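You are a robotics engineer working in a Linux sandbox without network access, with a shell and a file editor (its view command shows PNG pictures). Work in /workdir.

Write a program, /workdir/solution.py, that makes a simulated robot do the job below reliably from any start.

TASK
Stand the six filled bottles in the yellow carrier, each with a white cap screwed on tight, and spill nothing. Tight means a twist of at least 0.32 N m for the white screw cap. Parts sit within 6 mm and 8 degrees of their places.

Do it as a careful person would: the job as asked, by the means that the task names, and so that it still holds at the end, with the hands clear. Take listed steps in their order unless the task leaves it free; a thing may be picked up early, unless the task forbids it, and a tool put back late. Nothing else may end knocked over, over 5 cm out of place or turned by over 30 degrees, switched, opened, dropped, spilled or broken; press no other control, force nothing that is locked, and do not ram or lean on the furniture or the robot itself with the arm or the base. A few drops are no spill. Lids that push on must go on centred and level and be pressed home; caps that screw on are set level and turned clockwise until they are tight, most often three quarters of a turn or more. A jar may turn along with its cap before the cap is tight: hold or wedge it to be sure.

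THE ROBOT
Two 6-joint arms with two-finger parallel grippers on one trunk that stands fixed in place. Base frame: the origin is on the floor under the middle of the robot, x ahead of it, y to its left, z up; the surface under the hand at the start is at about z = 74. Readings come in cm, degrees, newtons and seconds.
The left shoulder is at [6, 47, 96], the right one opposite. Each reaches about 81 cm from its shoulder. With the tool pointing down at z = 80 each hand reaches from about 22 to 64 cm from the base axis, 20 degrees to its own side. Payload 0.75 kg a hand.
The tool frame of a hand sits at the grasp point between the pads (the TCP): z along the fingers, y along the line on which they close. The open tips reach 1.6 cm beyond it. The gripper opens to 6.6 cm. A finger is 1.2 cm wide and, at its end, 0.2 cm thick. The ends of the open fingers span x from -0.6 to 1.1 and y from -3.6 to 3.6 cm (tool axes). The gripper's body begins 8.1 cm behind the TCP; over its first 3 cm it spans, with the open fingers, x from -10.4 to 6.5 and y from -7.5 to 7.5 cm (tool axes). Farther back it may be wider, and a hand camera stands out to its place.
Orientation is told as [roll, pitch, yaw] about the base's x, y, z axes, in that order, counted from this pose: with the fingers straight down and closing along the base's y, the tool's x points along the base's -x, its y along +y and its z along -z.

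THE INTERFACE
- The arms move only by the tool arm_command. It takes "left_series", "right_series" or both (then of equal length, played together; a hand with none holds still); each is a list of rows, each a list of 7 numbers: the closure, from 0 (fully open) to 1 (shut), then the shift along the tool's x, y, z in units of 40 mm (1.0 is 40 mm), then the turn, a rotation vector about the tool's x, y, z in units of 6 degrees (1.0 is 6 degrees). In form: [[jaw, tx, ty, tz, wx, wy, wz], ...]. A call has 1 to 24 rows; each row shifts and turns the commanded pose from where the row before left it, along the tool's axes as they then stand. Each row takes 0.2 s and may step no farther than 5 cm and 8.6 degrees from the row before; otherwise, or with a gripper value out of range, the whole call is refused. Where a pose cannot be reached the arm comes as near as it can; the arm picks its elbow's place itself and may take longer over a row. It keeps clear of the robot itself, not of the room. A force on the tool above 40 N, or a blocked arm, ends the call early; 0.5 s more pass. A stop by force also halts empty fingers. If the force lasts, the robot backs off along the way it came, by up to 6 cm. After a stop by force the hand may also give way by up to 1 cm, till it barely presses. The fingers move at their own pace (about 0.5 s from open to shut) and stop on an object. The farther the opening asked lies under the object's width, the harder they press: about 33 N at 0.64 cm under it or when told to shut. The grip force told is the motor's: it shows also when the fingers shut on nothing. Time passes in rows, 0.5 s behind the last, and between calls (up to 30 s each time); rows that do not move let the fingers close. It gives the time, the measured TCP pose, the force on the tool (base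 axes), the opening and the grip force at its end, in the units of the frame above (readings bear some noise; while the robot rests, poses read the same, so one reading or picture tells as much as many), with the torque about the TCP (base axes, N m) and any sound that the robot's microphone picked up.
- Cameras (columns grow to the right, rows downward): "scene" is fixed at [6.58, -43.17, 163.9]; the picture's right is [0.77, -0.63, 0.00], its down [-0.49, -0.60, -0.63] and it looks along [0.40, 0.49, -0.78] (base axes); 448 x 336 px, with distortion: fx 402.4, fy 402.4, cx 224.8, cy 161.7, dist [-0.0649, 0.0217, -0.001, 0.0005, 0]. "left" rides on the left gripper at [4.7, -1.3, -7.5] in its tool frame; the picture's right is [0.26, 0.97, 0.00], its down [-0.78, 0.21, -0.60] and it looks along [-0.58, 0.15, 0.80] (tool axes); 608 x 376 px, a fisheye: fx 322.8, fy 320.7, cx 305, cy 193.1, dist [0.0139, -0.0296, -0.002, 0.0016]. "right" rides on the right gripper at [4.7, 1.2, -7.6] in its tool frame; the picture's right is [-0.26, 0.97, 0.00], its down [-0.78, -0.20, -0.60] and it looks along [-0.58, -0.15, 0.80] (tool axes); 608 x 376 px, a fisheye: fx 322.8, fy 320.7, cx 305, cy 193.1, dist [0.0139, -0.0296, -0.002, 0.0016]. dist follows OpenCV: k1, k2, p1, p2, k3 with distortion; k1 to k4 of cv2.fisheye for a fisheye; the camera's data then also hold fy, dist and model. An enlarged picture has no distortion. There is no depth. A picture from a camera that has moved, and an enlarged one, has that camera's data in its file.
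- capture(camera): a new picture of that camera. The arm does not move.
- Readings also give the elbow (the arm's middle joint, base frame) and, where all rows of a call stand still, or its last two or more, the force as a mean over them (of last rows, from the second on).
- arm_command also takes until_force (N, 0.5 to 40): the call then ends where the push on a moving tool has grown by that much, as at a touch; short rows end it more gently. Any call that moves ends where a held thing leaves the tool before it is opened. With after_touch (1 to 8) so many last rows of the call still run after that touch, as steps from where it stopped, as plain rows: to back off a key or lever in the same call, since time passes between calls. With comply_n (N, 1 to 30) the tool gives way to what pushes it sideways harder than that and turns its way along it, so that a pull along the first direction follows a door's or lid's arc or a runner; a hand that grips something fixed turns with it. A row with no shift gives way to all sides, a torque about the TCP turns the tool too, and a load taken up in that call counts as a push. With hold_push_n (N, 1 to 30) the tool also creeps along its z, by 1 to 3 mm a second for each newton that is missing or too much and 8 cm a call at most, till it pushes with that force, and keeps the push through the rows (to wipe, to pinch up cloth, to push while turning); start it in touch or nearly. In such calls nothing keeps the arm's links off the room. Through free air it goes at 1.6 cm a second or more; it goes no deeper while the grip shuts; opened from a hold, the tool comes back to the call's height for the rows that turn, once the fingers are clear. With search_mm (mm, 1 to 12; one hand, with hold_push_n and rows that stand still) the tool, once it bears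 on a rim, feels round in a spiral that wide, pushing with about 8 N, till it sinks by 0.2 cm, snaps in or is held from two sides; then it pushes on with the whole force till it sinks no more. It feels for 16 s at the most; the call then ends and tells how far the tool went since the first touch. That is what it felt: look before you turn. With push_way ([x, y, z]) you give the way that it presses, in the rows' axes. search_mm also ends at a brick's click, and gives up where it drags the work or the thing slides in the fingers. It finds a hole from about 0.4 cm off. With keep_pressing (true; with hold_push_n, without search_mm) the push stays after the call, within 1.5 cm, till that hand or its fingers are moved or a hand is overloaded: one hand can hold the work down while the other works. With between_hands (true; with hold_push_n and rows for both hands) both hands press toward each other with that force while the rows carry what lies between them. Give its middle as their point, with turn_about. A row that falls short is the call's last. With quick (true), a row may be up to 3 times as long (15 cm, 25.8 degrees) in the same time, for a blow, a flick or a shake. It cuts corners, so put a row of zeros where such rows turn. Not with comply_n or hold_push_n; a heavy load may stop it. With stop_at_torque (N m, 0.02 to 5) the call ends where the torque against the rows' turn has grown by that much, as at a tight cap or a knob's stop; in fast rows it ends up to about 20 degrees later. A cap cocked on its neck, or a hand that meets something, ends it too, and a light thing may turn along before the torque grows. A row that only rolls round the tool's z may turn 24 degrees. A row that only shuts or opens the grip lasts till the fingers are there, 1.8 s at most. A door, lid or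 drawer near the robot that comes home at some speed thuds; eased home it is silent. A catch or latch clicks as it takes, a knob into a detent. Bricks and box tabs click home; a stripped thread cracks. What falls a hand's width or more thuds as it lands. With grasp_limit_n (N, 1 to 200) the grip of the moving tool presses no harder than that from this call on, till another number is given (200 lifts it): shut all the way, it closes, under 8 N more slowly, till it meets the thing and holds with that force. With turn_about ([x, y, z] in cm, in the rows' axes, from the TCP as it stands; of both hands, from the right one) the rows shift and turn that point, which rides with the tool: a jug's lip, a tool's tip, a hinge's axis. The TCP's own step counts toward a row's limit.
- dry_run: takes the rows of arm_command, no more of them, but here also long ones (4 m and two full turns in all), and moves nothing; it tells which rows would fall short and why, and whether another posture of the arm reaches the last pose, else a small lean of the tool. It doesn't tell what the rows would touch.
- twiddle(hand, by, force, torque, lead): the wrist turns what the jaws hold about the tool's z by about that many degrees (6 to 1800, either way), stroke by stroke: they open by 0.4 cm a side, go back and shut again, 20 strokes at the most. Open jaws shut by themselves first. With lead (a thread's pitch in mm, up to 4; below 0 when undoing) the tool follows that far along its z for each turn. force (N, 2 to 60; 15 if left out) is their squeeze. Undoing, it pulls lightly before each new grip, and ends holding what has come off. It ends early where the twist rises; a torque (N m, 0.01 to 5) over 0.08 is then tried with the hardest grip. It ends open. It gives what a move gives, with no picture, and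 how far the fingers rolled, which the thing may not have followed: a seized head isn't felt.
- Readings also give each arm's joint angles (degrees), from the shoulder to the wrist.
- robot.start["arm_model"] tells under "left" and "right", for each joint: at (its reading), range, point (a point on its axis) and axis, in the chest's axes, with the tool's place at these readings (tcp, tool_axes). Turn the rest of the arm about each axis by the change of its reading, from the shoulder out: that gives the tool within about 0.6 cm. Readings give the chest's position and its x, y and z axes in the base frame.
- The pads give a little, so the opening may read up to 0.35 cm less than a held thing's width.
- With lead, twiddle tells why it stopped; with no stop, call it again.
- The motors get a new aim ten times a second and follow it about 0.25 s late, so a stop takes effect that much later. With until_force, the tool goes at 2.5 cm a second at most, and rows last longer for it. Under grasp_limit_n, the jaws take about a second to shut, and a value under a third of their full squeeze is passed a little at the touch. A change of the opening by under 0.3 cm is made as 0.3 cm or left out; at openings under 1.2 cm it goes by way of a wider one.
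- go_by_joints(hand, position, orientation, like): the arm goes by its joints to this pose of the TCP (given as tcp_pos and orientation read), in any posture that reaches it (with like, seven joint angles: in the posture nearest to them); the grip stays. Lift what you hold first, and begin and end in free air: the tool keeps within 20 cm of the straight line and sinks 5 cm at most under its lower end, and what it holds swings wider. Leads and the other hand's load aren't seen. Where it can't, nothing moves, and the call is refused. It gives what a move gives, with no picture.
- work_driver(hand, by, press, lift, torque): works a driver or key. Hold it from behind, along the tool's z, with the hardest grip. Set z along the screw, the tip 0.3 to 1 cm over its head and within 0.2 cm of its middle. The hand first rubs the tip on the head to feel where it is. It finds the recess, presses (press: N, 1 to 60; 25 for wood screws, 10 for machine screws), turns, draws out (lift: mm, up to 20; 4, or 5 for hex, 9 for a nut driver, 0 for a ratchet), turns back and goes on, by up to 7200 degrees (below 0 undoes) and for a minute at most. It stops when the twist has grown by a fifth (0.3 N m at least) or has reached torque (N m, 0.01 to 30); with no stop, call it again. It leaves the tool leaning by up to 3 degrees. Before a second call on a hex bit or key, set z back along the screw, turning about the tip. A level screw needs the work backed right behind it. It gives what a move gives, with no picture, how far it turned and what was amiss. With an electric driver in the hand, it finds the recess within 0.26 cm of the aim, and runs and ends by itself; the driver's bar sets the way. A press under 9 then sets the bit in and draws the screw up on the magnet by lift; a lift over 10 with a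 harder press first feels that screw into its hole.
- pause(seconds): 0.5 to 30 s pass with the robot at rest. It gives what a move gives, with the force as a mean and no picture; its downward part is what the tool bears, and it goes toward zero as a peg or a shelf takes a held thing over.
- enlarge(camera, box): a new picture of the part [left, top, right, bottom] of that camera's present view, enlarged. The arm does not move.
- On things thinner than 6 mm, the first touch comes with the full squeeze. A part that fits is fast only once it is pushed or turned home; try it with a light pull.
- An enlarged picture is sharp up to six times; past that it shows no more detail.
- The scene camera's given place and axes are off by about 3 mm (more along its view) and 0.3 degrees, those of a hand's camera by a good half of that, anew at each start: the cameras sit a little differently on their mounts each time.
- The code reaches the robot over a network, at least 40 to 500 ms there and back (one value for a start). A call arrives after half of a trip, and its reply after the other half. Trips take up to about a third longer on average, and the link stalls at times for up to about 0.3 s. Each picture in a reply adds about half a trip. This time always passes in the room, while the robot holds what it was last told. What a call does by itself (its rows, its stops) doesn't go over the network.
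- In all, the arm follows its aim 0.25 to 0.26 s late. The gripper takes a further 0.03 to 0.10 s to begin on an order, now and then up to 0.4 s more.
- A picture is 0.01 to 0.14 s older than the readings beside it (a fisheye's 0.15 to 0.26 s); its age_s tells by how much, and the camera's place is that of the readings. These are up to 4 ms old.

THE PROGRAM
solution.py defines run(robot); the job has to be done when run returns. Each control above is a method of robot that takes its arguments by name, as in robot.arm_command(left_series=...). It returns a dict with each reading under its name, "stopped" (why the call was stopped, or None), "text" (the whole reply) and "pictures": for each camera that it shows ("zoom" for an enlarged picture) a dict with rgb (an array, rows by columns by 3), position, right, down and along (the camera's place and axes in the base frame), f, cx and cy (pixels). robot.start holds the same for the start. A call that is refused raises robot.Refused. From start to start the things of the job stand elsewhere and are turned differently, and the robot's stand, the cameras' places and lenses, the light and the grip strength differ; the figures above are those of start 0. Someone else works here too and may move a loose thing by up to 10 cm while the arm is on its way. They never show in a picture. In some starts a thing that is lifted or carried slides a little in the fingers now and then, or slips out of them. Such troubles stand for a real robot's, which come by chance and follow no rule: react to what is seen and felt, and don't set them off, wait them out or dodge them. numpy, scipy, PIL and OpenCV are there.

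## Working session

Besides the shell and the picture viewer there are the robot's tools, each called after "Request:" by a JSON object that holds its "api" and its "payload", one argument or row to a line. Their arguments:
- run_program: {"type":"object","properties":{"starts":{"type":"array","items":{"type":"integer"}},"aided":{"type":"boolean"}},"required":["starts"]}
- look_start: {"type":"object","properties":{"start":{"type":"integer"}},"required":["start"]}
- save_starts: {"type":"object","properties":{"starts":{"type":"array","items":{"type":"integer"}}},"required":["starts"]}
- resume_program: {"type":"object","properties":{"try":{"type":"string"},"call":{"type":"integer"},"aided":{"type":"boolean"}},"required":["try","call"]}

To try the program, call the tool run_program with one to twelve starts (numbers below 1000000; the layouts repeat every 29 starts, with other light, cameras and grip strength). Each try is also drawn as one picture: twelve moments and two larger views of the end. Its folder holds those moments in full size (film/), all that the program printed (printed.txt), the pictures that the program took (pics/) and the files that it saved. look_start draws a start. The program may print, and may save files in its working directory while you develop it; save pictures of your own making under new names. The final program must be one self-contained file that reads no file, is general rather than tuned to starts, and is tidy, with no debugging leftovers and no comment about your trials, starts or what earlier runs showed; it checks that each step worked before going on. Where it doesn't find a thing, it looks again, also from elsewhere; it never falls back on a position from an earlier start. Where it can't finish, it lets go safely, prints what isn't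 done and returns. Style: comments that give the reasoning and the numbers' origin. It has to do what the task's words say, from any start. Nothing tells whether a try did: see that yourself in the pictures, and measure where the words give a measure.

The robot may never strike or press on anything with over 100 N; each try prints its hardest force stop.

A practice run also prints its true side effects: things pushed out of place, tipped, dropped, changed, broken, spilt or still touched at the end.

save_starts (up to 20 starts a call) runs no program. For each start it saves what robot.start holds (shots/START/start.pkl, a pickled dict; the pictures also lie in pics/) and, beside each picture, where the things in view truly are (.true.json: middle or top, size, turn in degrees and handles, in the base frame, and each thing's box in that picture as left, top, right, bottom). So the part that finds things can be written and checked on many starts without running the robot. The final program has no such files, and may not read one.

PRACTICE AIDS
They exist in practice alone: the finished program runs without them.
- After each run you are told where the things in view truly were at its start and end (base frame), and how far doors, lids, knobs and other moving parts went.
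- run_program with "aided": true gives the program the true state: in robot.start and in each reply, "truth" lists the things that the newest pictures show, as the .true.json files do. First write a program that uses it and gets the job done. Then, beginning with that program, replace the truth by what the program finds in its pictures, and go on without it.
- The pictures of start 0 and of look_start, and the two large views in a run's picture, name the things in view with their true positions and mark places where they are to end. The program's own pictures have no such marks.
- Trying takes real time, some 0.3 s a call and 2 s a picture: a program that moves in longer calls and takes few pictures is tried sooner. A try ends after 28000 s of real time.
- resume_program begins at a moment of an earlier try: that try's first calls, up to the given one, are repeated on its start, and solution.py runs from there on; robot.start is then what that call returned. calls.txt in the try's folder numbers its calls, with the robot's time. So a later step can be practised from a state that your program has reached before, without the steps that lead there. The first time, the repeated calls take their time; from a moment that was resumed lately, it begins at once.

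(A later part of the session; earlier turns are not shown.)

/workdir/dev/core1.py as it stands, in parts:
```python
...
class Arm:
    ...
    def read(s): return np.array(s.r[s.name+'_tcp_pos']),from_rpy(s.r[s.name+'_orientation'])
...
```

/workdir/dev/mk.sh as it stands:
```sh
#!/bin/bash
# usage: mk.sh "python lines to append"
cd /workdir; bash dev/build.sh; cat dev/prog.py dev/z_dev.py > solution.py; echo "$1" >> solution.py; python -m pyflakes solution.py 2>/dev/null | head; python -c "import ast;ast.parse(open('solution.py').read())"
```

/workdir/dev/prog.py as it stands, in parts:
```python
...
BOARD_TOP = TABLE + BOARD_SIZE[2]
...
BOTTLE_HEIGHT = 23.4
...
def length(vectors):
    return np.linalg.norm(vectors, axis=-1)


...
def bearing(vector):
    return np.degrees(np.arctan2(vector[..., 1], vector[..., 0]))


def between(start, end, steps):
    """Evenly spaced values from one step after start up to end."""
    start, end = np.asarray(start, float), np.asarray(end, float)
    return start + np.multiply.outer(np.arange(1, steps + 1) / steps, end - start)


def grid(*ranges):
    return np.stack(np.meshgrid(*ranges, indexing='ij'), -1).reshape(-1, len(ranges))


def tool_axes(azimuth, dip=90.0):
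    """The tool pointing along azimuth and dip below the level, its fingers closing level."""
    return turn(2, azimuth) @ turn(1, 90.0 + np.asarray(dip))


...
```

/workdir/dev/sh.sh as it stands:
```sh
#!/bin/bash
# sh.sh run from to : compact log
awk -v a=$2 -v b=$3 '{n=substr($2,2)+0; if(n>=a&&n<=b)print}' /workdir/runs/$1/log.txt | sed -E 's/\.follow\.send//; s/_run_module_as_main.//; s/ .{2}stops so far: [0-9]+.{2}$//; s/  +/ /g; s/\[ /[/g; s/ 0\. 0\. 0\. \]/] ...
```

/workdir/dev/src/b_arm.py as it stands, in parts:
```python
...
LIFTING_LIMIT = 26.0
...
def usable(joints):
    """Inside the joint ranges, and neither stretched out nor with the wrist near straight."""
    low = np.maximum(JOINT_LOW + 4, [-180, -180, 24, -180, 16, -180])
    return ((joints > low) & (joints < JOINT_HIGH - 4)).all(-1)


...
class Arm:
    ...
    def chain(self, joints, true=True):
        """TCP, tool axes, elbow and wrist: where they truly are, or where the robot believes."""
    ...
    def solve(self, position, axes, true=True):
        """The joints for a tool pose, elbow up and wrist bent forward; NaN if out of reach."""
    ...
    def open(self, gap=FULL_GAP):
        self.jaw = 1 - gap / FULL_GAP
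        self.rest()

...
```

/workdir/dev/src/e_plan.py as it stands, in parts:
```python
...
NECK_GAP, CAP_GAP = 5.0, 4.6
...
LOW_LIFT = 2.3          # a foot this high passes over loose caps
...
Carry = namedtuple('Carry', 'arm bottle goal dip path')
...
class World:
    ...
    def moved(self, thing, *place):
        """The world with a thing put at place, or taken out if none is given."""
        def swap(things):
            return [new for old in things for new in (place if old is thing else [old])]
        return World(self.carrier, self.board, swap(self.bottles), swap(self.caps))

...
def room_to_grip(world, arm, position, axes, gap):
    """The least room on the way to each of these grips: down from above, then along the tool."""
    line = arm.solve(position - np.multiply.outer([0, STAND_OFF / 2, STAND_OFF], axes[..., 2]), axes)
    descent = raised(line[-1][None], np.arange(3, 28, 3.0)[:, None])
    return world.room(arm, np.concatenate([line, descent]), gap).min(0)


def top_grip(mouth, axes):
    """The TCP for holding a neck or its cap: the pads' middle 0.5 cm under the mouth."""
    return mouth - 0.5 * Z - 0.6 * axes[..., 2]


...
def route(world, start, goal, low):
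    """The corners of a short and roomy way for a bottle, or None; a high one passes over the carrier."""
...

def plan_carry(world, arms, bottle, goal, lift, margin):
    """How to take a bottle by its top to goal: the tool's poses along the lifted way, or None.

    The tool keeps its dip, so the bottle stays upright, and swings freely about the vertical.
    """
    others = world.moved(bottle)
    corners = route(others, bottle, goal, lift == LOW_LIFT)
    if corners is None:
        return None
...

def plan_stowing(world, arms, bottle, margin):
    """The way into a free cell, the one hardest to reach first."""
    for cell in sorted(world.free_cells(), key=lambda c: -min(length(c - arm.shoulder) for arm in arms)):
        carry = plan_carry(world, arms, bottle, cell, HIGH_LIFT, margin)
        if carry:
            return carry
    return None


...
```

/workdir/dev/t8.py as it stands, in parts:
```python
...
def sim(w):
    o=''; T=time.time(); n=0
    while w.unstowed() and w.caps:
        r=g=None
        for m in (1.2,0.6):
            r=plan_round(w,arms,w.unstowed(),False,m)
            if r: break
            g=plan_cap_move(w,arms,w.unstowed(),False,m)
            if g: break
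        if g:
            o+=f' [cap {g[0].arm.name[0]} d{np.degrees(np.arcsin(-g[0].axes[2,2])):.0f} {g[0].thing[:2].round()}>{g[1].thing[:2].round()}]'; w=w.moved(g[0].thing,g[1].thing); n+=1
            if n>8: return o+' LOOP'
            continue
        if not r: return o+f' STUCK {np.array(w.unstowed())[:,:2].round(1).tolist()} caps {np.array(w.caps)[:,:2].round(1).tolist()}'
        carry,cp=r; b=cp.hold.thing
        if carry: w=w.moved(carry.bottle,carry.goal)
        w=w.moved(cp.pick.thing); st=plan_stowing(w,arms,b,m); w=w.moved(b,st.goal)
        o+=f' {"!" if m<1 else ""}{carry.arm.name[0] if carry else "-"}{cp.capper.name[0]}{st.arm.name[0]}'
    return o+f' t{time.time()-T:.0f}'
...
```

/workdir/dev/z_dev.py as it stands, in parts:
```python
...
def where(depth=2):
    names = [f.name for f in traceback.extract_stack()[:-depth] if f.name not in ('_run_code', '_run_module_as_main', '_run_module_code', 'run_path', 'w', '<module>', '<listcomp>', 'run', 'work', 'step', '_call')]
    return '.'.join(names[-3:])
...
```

```bash
cd /workdir; python - <<'E'
F='dev/src/e_plan.py'
s=open(F).read()
def cut(a,b,new):
    global s
    i=s.index(a); j=s.index(b,i) if b else len(s); s=s[:i]+new+s[j:]
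cut("def plan_carry(","def plan_stowing(",'''def carry_joints(arm, mouth, dip, swing):
    """The joints that hold a bottle's mouth here, the hand swung aside from the arm's direction."""
    axes = tool_axes(bearing(mouth - arm.shoulder) + swing, dip)
    return arm.solve(top_grip(mouth, axes), axes)


def carry_path(arm, mouths, dip, swings, lean):
    """The joints along a bottle's way, for a shoulder that starts at this lean.

    Once the shoulder leans beyond its lifting limit it has to stay there: the hand then brings
    the bottle inward by swinging farther aside.
    """
    path, farther = [], np.copysign(np.arange(0, 130, 0.5), swings[0])
    for mouth, swing in zip(mouths, swings):
        options = carry_joints(arm, mouth, dip, swing + farther)
        path.append(options[np.argmax((options[:, 1] >= lean) | (lean < LIFTING_LIMIT))])
        lean = path[-1][1] if lean < LIFTING_LIMIT else max(lean, options[0, 1])
    return np.array(path)


def room_at_top(world, arm, mouth, joints):
    """The room for taking a bottle by its top, or leaving it, with the tool as these joints turn it."""
    axes = arm.chain(np.nan_to_num(joints))[1]
    return np.where(usable(joints), room_to_grip(world, arm, top_grip(mouth, axes), axes, NECK_GAP), -np.inf)


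def plan_carry(world, arms, bottle, goal, lift, margin):
    """How to take a bottle by its top to goal: the joints along the lifted way, or None.

    The tool keeps its dip, so the bottle stays upright, and swings freely about the vertical.
    """
    others = world.moved(bottle)
    corners = route(others, bottle, goal, lift == LOW_LIFT)
    if corners is None:
        return None
    plan = np.vstack([corners[0]] + [between(a, b, int(length(b - a) / 1.2) + 1)
                                     for a, b in zip(corners[:-1], corners[1:])])
    mouths = np.c_[plan, np.full(len(plan), BOARD_TOP + BOTTLE_HEIGHT + lift)]
    dips, swings = grid(np.arange(30, 61, 5.0), np.arange(-40, 41, 10.0)).T

    def ease(arm, end, over):
        """Room counts most; then a bent elbow and wrist and a shoulder with strength to spare."""
        joints = carry_joints(arm, over, dips, swings)
        room, joints = room_at_top(others, arm, end, joints), np.nan_to_num(joints)
        strain = np.maximum(joints[:, 1] - LIFTING_LIMIT + 2, 0)
        score = np.minimum(room, 2.5) + np.minimum(joints[:, [2, 4]], [50, 35]).sum(1) / 30 - strain / 6
        return np.where(room > margin, score, -np.inf)

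    options = []
    for arm in arms:
        firsts, lasts = ease(arm, bottle, mouths[0]), ease(arm, goal, mouths[-1])
        leans = carry_joints(arm, bottle, dips, swings)[:, 1] + 1.5      # as it sags under the load
        for a, b in np.argwhere((dips[:, None] == dips) & np.isfinite(firsts)[:, None]):
            # From far out the swing at the goal is not free, and the way is the last resort.
            last = lasts[b] if leans[a] < LIFTING_LIMIT else -5 if a == b else -np.inf
            score = firsts[a] + last - abs(dips[a] - 42) / 20 - abs(swings[a] - swings[b]) / 60 - abs(swings[b]) / 200
            if np.isfinite(score):
                options.append((-score, arm, dips[a], np.linspace(swings[a], swings[b], len(mouths)), leans[a]))
    for _, arm, dip, swung, lean in sorted(options, key=lambda option: option[0])[:40]:
        path = carry_path(arm, mouths, dip, swung, lean)
        if min(others.room(arm, path, 3.0).min(), room_at_top(others, arm, goal, path[-1:])[0]) > margin:
            return Carry(arm, bottle, goal, dip, path)
    return None


''')
open(F,'w').write(s)
E
sed -i 's/        if carry: w=w.moved(carry.bottle,carry.goal)/        if carry: w=w.moved(carry.bottle,carry.goal); o+=f" <q2 {carry.path[:,1].max():.0f} dip {carry.dip:.0f} q5 {carry.path[-1,4]:.0f}>" if carry.path[:,1].max()>26 else ""/' dev/t8.py
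bash dev/mk.sh ""; (timeout 550 python dev/t8.py 0 0 1 2 3 4 5 6 7 8 9 10 11 12 13 14 > /tmp/p1.txt 2>&1 &  timeout 550 python dev/t8.py 0 15 16 18 19 20 21 22 23 24 25 26 27 28 > /tmp/p2.txt 2>&1; wait; cat /tmp/p1.txt /tmp/p2.txt | sed -E 's/\[cap (.) (d..) [^>]*>[^]]*\]\]/c\1\2/g' | cut -c1-200)
```

```text
0 [49.6  1. ]  -ll -rr rrl lll rrr cld70 lll t6
1 [54.6 -4. ]  lll rrr crd70 rrr cld70 <q2 30 dip 40 q5 90> lll cld70 rrr cld45 llr t19
2 [49.6 -9. ]  -ll llr rrr crd70 lll crd45 rrr crd45 rrr t14
3 [49.6  1. ]  rrl -rr lll rrr lll rll t5
4 [ 54.6 -14. ]  llr rrr rrr <q2 42 dip 35 q5 58> lrr crd55 <q2 29 dip 40 q5 86> llr cld70 rrr t7
5 [ 49.6 -14. ]  lll rrr rrr crd70 <q2 31 dip 40 q5 90> lll crd70 llr crd55 rrr t11
6 [ 49.6 -14. ]  -ll lrr rrr rrr cld55 rrr cld55 <q2 33 dip 40 q5 94> llr t20
7 [44.6 -4. ]  lll lll rrr rrr crd70 rrr crd70 llr t31
8 [49.6  1. ]  -ll rrr lll rlr lll crd55 rrl t18
9 [ 49.6 -14. ]  -ll llr rrr rrr rrr cld45 llr t15
10 [54.6 -9. ]  lll rrr rrr cld70 lll cld70 <q2 34 dip 40 q5 96> llr crd70 rrr t12
11 [49.6  1. ]  rrr lll rrr lll rlr crd55 lll t8
12 [49.6  1. ]  -ll -rr lll rrr lll crd45 rrl t13
13 [49.6  1. ]  -rr llr lll rrl lll crd55 rrl t15
14 [49.6 -9. ]  lll rrr lrr lll rrr crd70 rrr t9
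15 [49.6  1. ]  -ll -rr rrl rrr crd70 lll crd55 lll t14
16 [49.6 -9. ]  -ll llr rrr rrr rrr cld55 llr t21
18 [49.6  1. ]  -rr lll rrr lll cld70 rrr crd55 lll t10
19 [49.6  1. ]  -rr rrr lll cld45 rrr cld70 lll t10
20 [54.6  1. ]  -rr llr rrl <q2 28 dip 40 q5 89> rrr <q2 28 dip 45 q5 35> lrr cld70 lll t6
21 [49.6 -4. ]  -ll llr rrr rrr rrr t6
22 [49.6  1. ]  -rr lll rrr lll rrr crd55 lll t6
23 [49.6 -9. ]  -ll rrr llr rrr crd55 rrr cld55 llr t21
24 [49.6  1. ]  -ll -rr lll rrr lll crd70 rrl t14
25 [54.6 -4. ]  rrr rrr rrr lll <q2 29 dip 40 q5 34> lrr cld70 llr t12
26 [49.6 -9. ]  lll rrr lrr lll crd70 rrr crd55 rrr t11
27 [49.6  1. ]  -ll -rr lll lll rlr cld70 rrl t22
28 [49.6  1. ]  rrl rrr lll rrr lll rll t9
```

Request:
{"api": "run_program", "payload": {
  "starts": [0,1,4,6,7,10],
  "aided": true
}}

```text
start 0: the program ran to its end; ended at 1753 s after 909 calls; force stops 0; side effects: none; picture: runs/016_start0/film.png
truly, at the start (base frame, cm): filled bottle middle [54.6, 18.5, 86.7], turned -90.0 degrees; filled bottle middle [54.1, 38.6, 85.7], turned -49.0 degrees; filled bottle middle [45.3, 17.9, 86.7], turned 104.0 degrees; filled bottle middle [50.4, -15.6, 86.7], turned -166.0 degrees; filled bottle middle [56.2, -25.5, 86.7], turned -45.0 degrees; filled bottle middle [37.8, -16.2, 86.7], turned 70.0 degrees; white screw cap middle [29.5, 1.1, 75.7], turned 98.0 degrees; white screw cap middle [37.4, 13.5, 75.7], turned -100.0 degrees; white screw cap middle [36.5, 5.4, 75.7], turned 70.0 degrees; white screw cap middle [31.3, 5.8, 75.7], turned -88.0 degrees; white screw cap middle [38.1, -23.6, 75.7], turned -163.0 degrees; white screw cap middle [32.5, -4.3, 75.7], turned -128.0 degrees; grey work board middle [44.1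, 1.0, 74.5], turned -90.0 degrees; bottle carrier middle [49.6, 1.0, 79.6], turned -90.0 degrees; blue water sample middle [44.7, -34.5, 75.4], turned -178.0 degrees; brown sample box left front ear middle [35.9, -43.2, 74.1], turned to -0.0 degrees (shut 90.0, open 0.0)
truly, at the end (base frame, cm): filled bottle middle [54.6, 18.5, 86.7], turned -90.0 degrees; filled bottle middle [54.1, 38.6, 85.7], turned -49.0 degrees; filled bottle middle [53.3, 8.1, 87.2], turned 105.0 degrees; filled bottle middle [43.3, -16.2, 86.7], turned -164.0 degrees; filled bottle middle [56.3, -25.5, 86.7], turned -45.0 degrees; filled bottle middle [53.0, 1.4, 87.2], turned 75.0 degrees; white screw cap middle [29.5, 1.1, 75.7], turned 98.0 degrees; white screw cap middle [37.4, 13.5, 75.7], turned -100.0 degrees; white screw cap middle [53.3, 8.1, 98.5], turned 174.0 degrees; white screw cap middle [43.3, -16.2, 98.0], turned 35.0 degrees; white screw cap middle [38.1, -23.6, 75.7], turned -163.0 degrees; white screw cap middle [53.0, 1.4, 98.5], turned -77.0 degrees
truly, parts that move: brown sample box left front ear turns from 90 (shut) to 0 (open) degrees: -0 at the start, -0 to -0 on the way, -0 at the end; brown sample box left side turns from 90 (shut) to 0 (open) degrees: 0 at the start, 0 to 0 on the way, 0 at the end; brown sample box left back ear turns from 90 (shut) to 0 (open) degrees: 0 at the start, 0 to 0 on the way, 0 at the end; brown sample box left lid wing turns from 90 (shut) to 0 (open) degrees: 0 at the start, 0 to 0 on the way, 0 at the end
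Looking again: the cap slips before it is tight
Looking again: the cap is not on the neck
Looking again: the cap is not on the neck
Looking again: the cap is not on the neck
Looking again: the cap is not on the neck
Looking again: the cap is not on the neck
filled 2 real 1964

start 1: the program ran to its end; ended at 697 s after 425 calls; force stops 0; side effects: none; picture: runs/016_start1/film.png
truly, at the start (base frame, cm): filled bottle middle [61.9, 15.5, 86.7], turned -132.0 degrees; filled bottle middle [57.6, 33.5, 85.7], turned 105.0 degrees; filled bottle middle [49.6, 16.0, 86.7], turned -90.0 degrees; filled bottle middle [59.6, -21.5, 86.7], turned -90.0 degrees; filled bottle middle [56.6, -31.0, 86.7], turned -90.0 degrees; filled bottle middle [46.2, -25.0, 86.7], turned 116.0 degrees; white screw cap middle [34.4, 12.4, 75.7], turned -165.0 degrees; white screw cap middle [43.8, 7.3, 75.7], turned -117.0 degrees; white screw cap middle [34.7, 3.3, 75.7], turned 123.0 degrees; white screw cap middle [36.3, 18.4, 75.7], turned 69.0 degrees; white screw cap middle [36.5, -3.7, 75.7], turned -91.0 degrees; white screw cap middle [43.1, -13.5, 75.7], turned -103.0 degrees; grey work board middle [49.1, -4.0, 74.5], turned -90.0 degrees; bottle carrier middle [54.6, -4.0, 79.6], turned -90.0 degrees; blue water sample middle [49.6, -39.5, 75.4], turned -178.0 degrees
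truly, at the end (base frame, cm): filled bottle middle [61.9, 15.5, 86.7], turned -132.0 degrees; filled bottle middle [57.6, 33.5, 85.7], turned 105.0 degrees; filled bottle middle [45.5, 15.1, 86.7], turned -90.0 degrees; filled bottle middle [59.6, -21.5, 86.7], turned -90.0 degrees; filled bottle middle [56.6, -31.0, 86.7], turned -90.0 degrees; filled bottle middle [46.2, -25.0, 86.7], turned 116.0 degrees; white screw cap middle [34.4, 12.4, 75.7], turned -165.0 degrees; white screw cap middle [43.8, 7.3, 75.7], turned -117.0 degrees; white screw cap middle [45.5, 15.1, 98.0], turned -66.0 degrees; white screw cap middle [36.3, 18.4, 75.7], turned 69.0 degrees; white screw cap middle [36.5, -3.7, 75.7], turned -91.0 degrees; white screw cap middle [43.1, -13.5, 75.7], turned -103.0 degrees
truly, parts that move: brown sample box left front ear turns from 90 (shut) to 0 (open) degrees: -0 at the start, -0 to -0 on the way, -0 at the end; brown sample box left side turns from 90 (shut) to 0 (open) degrees: 0 at the start, 0 to 0 on the way, 0 at the end; brown sample box left back ear turns from 90 (shut) to 0 (open) degrees: 0 at the start, 0 to 0 on the way, 0 at the end; brown sample box left lid wing turns from 90 (shut) to 0 (open) degrees: 0 at the start, 0 to 0 on the way, 0 at the end
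Looking again: the cap slips before it is tight
Looking again: the cap is not on the neck
Looking again: the cap is not on the neck
Looking again: the cap is not on the neck
Looking again: the cap is not on the neck
Looking again: the cap is not on the neck
filled 0 real 800

start 4: the program ran to its end; ended at 580 s after 358 calls; force stops 0; side effects: none; picture: runs/016_start4/film.png
truly, at the start (base frame, cm): filled bottle middle [59.6, 3.5, 86.7], turned -90.0 degrees; filled bottle middle [59.3, 12.5, 86.7], turned -63.0 degrees; filled bottle middle [45.3, 4.9, 86.7], turned 167.0 degrees; filled bottle middle [52.8, -32.1, 86.7], turned 15.0 degrees; filled bottle middle [56.6, -41.0, 86.7], turned -90.0 degrees; filled bottle middle [43.5, -40.5, 86.7], turned -105.0 degrees; white screw cap middle [42.7, -4.8, 75.7], turned -128.0 degrees; white screw cap middle [35.8, -3.5, 75.7], turned -19.0 degrees; white screw cap middle [36.2, 12.7, 75.7], turned -32.0 degrees; white screw cap middle [41.1, -26.8, 75.7], turned -65.0 degrees; white screw cap middle [34.5, -34.3, 75.7], turned 180.0 degrees; white screw cap middle [43.0, -33.1, 75.7], turned 16.0 degrees; bottle carrier middle [54.6, -14.0, 79.6], turned -90.0 degrees; grey work board middle [49.1, -14.0, 74.5], turned -90.0 degrees; blue water sample middle [49.6, -49.5, 75.4], turned -178.0 degrees; brown sample box left front ear middle [40.9, -58.2, 74.1], turned to -0.0 degrees (shut 90.0, open 0.0)
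truly, at the end (base frame, cm): filled bottle middle [59.6, 3.5, 86.7], turned -90.0 degrees; filled bottle middle [59.3, 12.5, 86.7], turned -63.0 degrees; filled bottle middle [58.6, -6.4, 87.2], turned 172.0 degrees; filled bottle middle [52.8, -32.1, 86.7], turned 15.0 degrees; filled bottle middle [56.6, -41.0, 86.7], turned -90.0 degrees; filled bottle middle [43.5, -40.5, 86.7], turned -105.0 degrees; white screw cap middle [42.7, -4.8, 75.7], turned -128.0 degrees; white screw cap middle [58.6, -6.4, 98.5], turned 122.0 degrees; white screw cap middle [36.2, 12.7, 75.7], turned -32.0 degrees; white screw cap middle [41.1, -26.8, 75.7], turned -65.0 degrees; white screw cap middle [34.5, -34.3, 75.7], turned 180.0 degrees; white screw cap middle [43.0, -33.1, 75.7], turned 16.0 degrees; blue water sample middle [49.6, -49.5, 75.4], turned -178.0 degrees; brown sample box left front ear middle [40.9, -58.2, 74.1], turned to -0.0 degrees (shut 90.0, open 0.0); brown sample box left side middle [49.9, -58.2, 74.1], turned to 0.0 degrees (shut 90.0, open 0.0); bottle carrier middle [54.6, -14.0, 79.6], turned -90.0 degrees
truly, parts that move: brown sample box left front ear turns from 90 (shut) to 0 (open) degrees: -0 at the start, -0 to -0 on the way, -0 at the end; brown sample box left side turns from 90 (shut) to 0 (open) degrees: 0 at the start, 0 to 0 on the way, 0 at the end
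Looking again: the left hand cannot look at [ 43. -40.  88.]
Looking again: the left hand cannot look at [ 43. -40.  88.]
Looking again: the left hand cannot look at [ 43. -40.  88.]
Looking again: the left hand cannot look at [ 43. -40.  88.]
Looking again: the left hand cannot look at [ 43. -40.  88.]
Looking again: the left hand cannot look at [ 43. -40.  88.]
filled 1 real 618

start 6: the program ran to its end; ended at 1443 s after 601 calls; force stops 0; side effects: none; picture: runs/016_start6/film.png
truly, at the start (base frame, cm): filled bottle middle [63.0, 14.9, 85.7], turned 8.0 degrees; filled bottle middle [51.6, 13.0, 86.7], turned -90.0 degrees; filled bottle middle [35.5, 12.4, 86.7], turned 151.0 degrees; filled bottle middle [50.5, -31.1, 86.7], turned -100.0 degrees; filled bottle middle [48.1, -40.6, 86.7], turned -171.0 degrees; filled bottle middle [34.8, -38.2, 86.7], turned -106.0 degrees; white screw cap middle [42.3, 0.6, 75.7], turned -64.0 degrees; white screw cap middle [30.4, -17.8, 75.7], turned 99.0 degrees; white screw cap middle [31.2, -3.4, 75.7], turned 48.0 degrees; white screw cap middle [29.8, -10.9, 75.7], turned 128.0 degrees; white screw cap middle [37.6, -24.2, 75.7], turned -7.0 degrees; white screw cap middle [38.7, -11.2, 75.7], turned 90.0 degrees; bottle carrier middle [49.6, -14.0, 79.6], turned -90.0 degrees; grey work board middle [44.1, -14.0, 74.5], turned -90.0 degrees; blue water sample middle [44.7, -49.5, 75.4], turned -178.0 degrees
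truly, at the end (base frame, cm): filled bottle middle [63.0, 14.9, 85.7], turned 8.0 degrees; filled bottle middle [51.6, 13.0, 86.7], turned -90.0 degrees; filled bottle middle [53.5, -6.8, 87.2], turned 132.0 degrees; filled bottle middle [50.5, -31.1, 86.7], turned -100.0 degrees; filled bottle middle [48.1, -40.6, 86.7], turned -171.0 degrees; filled bottle middle [34.8, -38.2, 86.7], turned -106.0 degrees; white screw cap middle [42.3, 0.6, 75.7], turned -64.0 degrees; white screw cap middle [30.4, -17.8, 75.7], turned 99.0 degrees; white screw cap middle [53.5, -6.8, 98.5], turned -150.0 degrees; white screw cap middle [29.8, -10.9, 75.7], turned 128.0 degrees; white screw cap middle [37.6, -24.2, 75.7], turned -7.0 degrees; white screw cap middle [38.7, -11.2, 75.7], turned 90.0 degrees; bottle carrier middle [49.6, -14.0, 79.6], turned -90.0 degrees; blue water sample middle [44.7, -49.5, 75.4], turned -178.0 degrees; grey work board middle [44.1, -14.0, 74.5], turned -90.0 degrees; six-pack leaflet middle [72.1, -19.6, 87.3], turned -92.0 degrees
Looking again: the cap slips before it is tight
Looking again: the left hand cannot look at [ 51. -31.  88.]
Looking again: the left hand cannot look at [ 51. -31.  88.]
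Looking again: the left hand cannot look at [ 51. -31.  88.]
Looking again: the left hand cannot look at [ 51. -31.  88.]
Looking again: the left hand cannot look at [ 51. -31.  88.]
filled 3 real 1394

start 7: the program ran to its end; ended at 1327 s after 625 calls; force stops 0; side effects: none; picture: runs/016_start7/film.png
truly, at the start (base frame, cm): filled bottle middle [49.6, 13.5, 86.7], turned -90.0 degrees; filled bottle middle [53.3, 26.6, 86.7], turned 64.0 degrees; filled bottle middle [42.9, 22.2, 86.7], turned 95.0 degrees; filled bottle middle [45.7, -21.0, 86.7], turned 140.0 degrees; filled bottle middle [46.6, -31.0, 86.7], turned -90.0 degrees; filled bottle middle [36.3, -24.4, 86.7], turned 93.0 degrees; white screw cap middle [28.6, 15.5, 75.7], turned -54.0 degrees; white screw cap middle [36.0, 22.9, 75.7], turned -106.0 degrees; white screw cap middle [28.1, -18.9, 75.7], turned -135.0 degrees; white screw cap middle [53.9, -20.0, 75.7], turned 23.0 degrees; white screw cap middle [33.7, -12.5, 75.7], turned -63.0 degrees; white screw cap middle [26.7, -24.9, 75.7], turned -126.0 degrees; bottle carrier middle [44.6, -4.0, 79.6], turned -90.0 degrees; blue water sample middle [39.6, -39.5, 75.4], turned -178.0 degrees; grey work board middle [39.1, -4.0, 74.5], turned -90.0 degrees; brown sample box left side middle [39.9, -48.2, 74.1], turned to 0.0 degrees (shut 90.0, open 0.0)
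truly, at the end (base frame, cm): filled bottle middle [49.8, 13.5, 86.7], turned -91.0 degrees; filled bottle middle [53.3, 26.6, 86.7], turned 64.0 degrees; filled bottle middle [42.7, 19.1, 86.7], turned 73.0 degrees; filled bottle middle [45.7, -21.0, 86.7], turned 140.0 degrees; filled bottle middle [46.6, -31.0, 86.7], turned -90.0 degrees; filled bottle middle [36.3, -24.4, 86.7], turned 93.0 degrees; white screw cap middle [42.7, 19.1, 98.0], turned 75.0 degrees; white screw cap middle [36.0, 22.9, 75.7], turned -107.0 degrees; white screw cap middle [28.1, -18.9, 75.7], turned -135.0 degrees; white screw cap middle [53.9, -20.0, 75.7], turned 23.0 degrees; white screw cap middle [33.7, -12.5, 75.7], turned -63.0 degrees; white screw cap middle [26.7, -24.9, 75.7], turned -126.0 degrees; bottle carrier middle [44.6, -4.0, 79.6], turned -90.0 degrees; grey work board middle [39.1, -4.0, 74.5], turned -90.0 degrees; six-pack leaflet middle [70.4, -4.0, 87.3], turned -88.0 degrees
truly, parts that move: brown sample box left side turns from 90 (shut) to 0 (open) degrees: 0 at the start, 0 to 0 on the way, 0 at the end; brown sample box left front ear turns from 90 (shut) to 0 (open) degrees: -0 at the start, -0 to -0 on the way, -0 at the end; brown sample box left back ear turns from 90 (shut) to 0 (open) degrees: 0 at the start, 0 to 0 on the way, 0 at the end; brown sample box left lid wing turns from 90 (shut) to 0 (open) degrees: 0 at the start, 0 to 0 on the way, 0 at the end
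Looking again: the cap slips before it is tight
Looking again: the cap is cocked
Looking again: the bottle is not in the fingers
Looking again: the bottle is not in the fingers
Looking again: the bottle is not in the fingers
Looking again: the bottle is not in the fingers
filled 0 real 1273

start 10: the program ran to its end; ended at 670 s after 359 calls; force stops 0; side effects: none; picture: runs/016_start10/film.png
truly, at the start (base frame, cm): filled bottle middle [59.6, 8.5, 86.7], turned -90.0 degrees; filled bottle middle [58.4, 20.4, 86.7], turned 163.0 degrees; filled bottle middle [48.6, 16.4, 86.7], turned -4.0 degrees; filled bottle middle [60.7, -24.8, 86.7], turned 92.0 degrees; filled bottle middle [59.4, -35.4, 86.7], turned -25.0 degrees; filled bottle middle [46.8, -34.7, 86.7], turned -38.0 degrees; white screw cap middle [35.2, 15.7, 75.7], turned -93.0 degrees; white screw cap middle [39.9, 13.0, 75.7], turned 85.0 degrees; white screw cap middle [53.8, -24.9, 75.7], turned 140.0 degrees; white screw cap middle [36.3, -15.2, 75.7], turned -67.0 degrees; white screw cap middle [40.7, 1.3, 75.7], turned 4.0 degrees; white screw cap middle [45.3, -26.5, 75.7], turned 84.0 degrees; grey work board middle [49.1, -9.0, 74.5], turned -90.0 degrees; bottle carrier middle [54.6, -9.0, 79.6], turned -90.0 degrees; blue water sample middle [49.6, -44.5, 75.4], turned -178.0 degrees
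truly, at the end (base frame, cm): filled bottle middle [59.6, 8.5, 86.7], turned -90.0 degrees; filled bottle middle [58.4, 20.4, 86.7], turned 163.0 degrees; filled bottle middle [58.7, -2.0, 87.2], turned -17.0 degrees; filled bottle middle [60.7, -24.8, 86.7], turned 92.0 degrees; filled bottle middle [59.4, -35.4, 86.7], turned -25.0 degrees; filled bottle middle [46.8, -34.7, 86.7], turned -38.0 degrees; white screw cap middle [35.2, 15.7, 75.7], turned -93.0 degrees; white screw cap middle [39.9, 13.0, 75.7], turned 85.0 degrees; white screw cap middle [53.8, -24.9, 75.7], turned 140.0 degrees; white screw cap middle [36.3, -15.2, 75.7], turned -67.0 degrees; white screw cap middle [58.7, -2.0, 98.5], turned 130.0 degrees; white screw cap middle [45.3, -26.5, 75.7], turned 84.0 degrees; blue water sample middle [49.6, -44.5, 75.4], turned -178.0 degrees; brown sample box left front ear middle [40.9, -53.2, 74.1], turned to -0.0 degrees (shut 90.0, open 0.0); brown sample box left side middle [49.9, -53.2, 74.1], turned to 0.0 degrees (shut 90.0, open 0.0); bottle carrier middle [54.6, -9.1, 79.6], turned -90.0 degrees
truly, parts that move: brown sample box left front ear turns from 90 (shut) to 0 (open) degrees: -0 at the start, -0 to -0 on the way, -0 at the end; brown sample box left side turns from 90 (shut) to 0 (open) degrees: 0 at the start, 0 to 0 on the way, 0 at the end; brown sample box left back ear turns from 90 (shut) to 0 (open) degrees: 0 at the start, 0 to 0 on the way, 0 at the end
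Looking again: the left hand cannot look at [ 47. -34.  88.]
Looking again: the left hand cannot look at [ 47. -34.  88.]
Looking again: the left hand cannot look at [ 47. -34.  88.]
Looking again: the left hand cannot look at [ 47. -34.  88.]
Looking again: the left hand cannot look at [ 47. -34.  88.]
Looking again: the left hand cannot look at [ 47. -34.  88.]
filled 1 real 698
```

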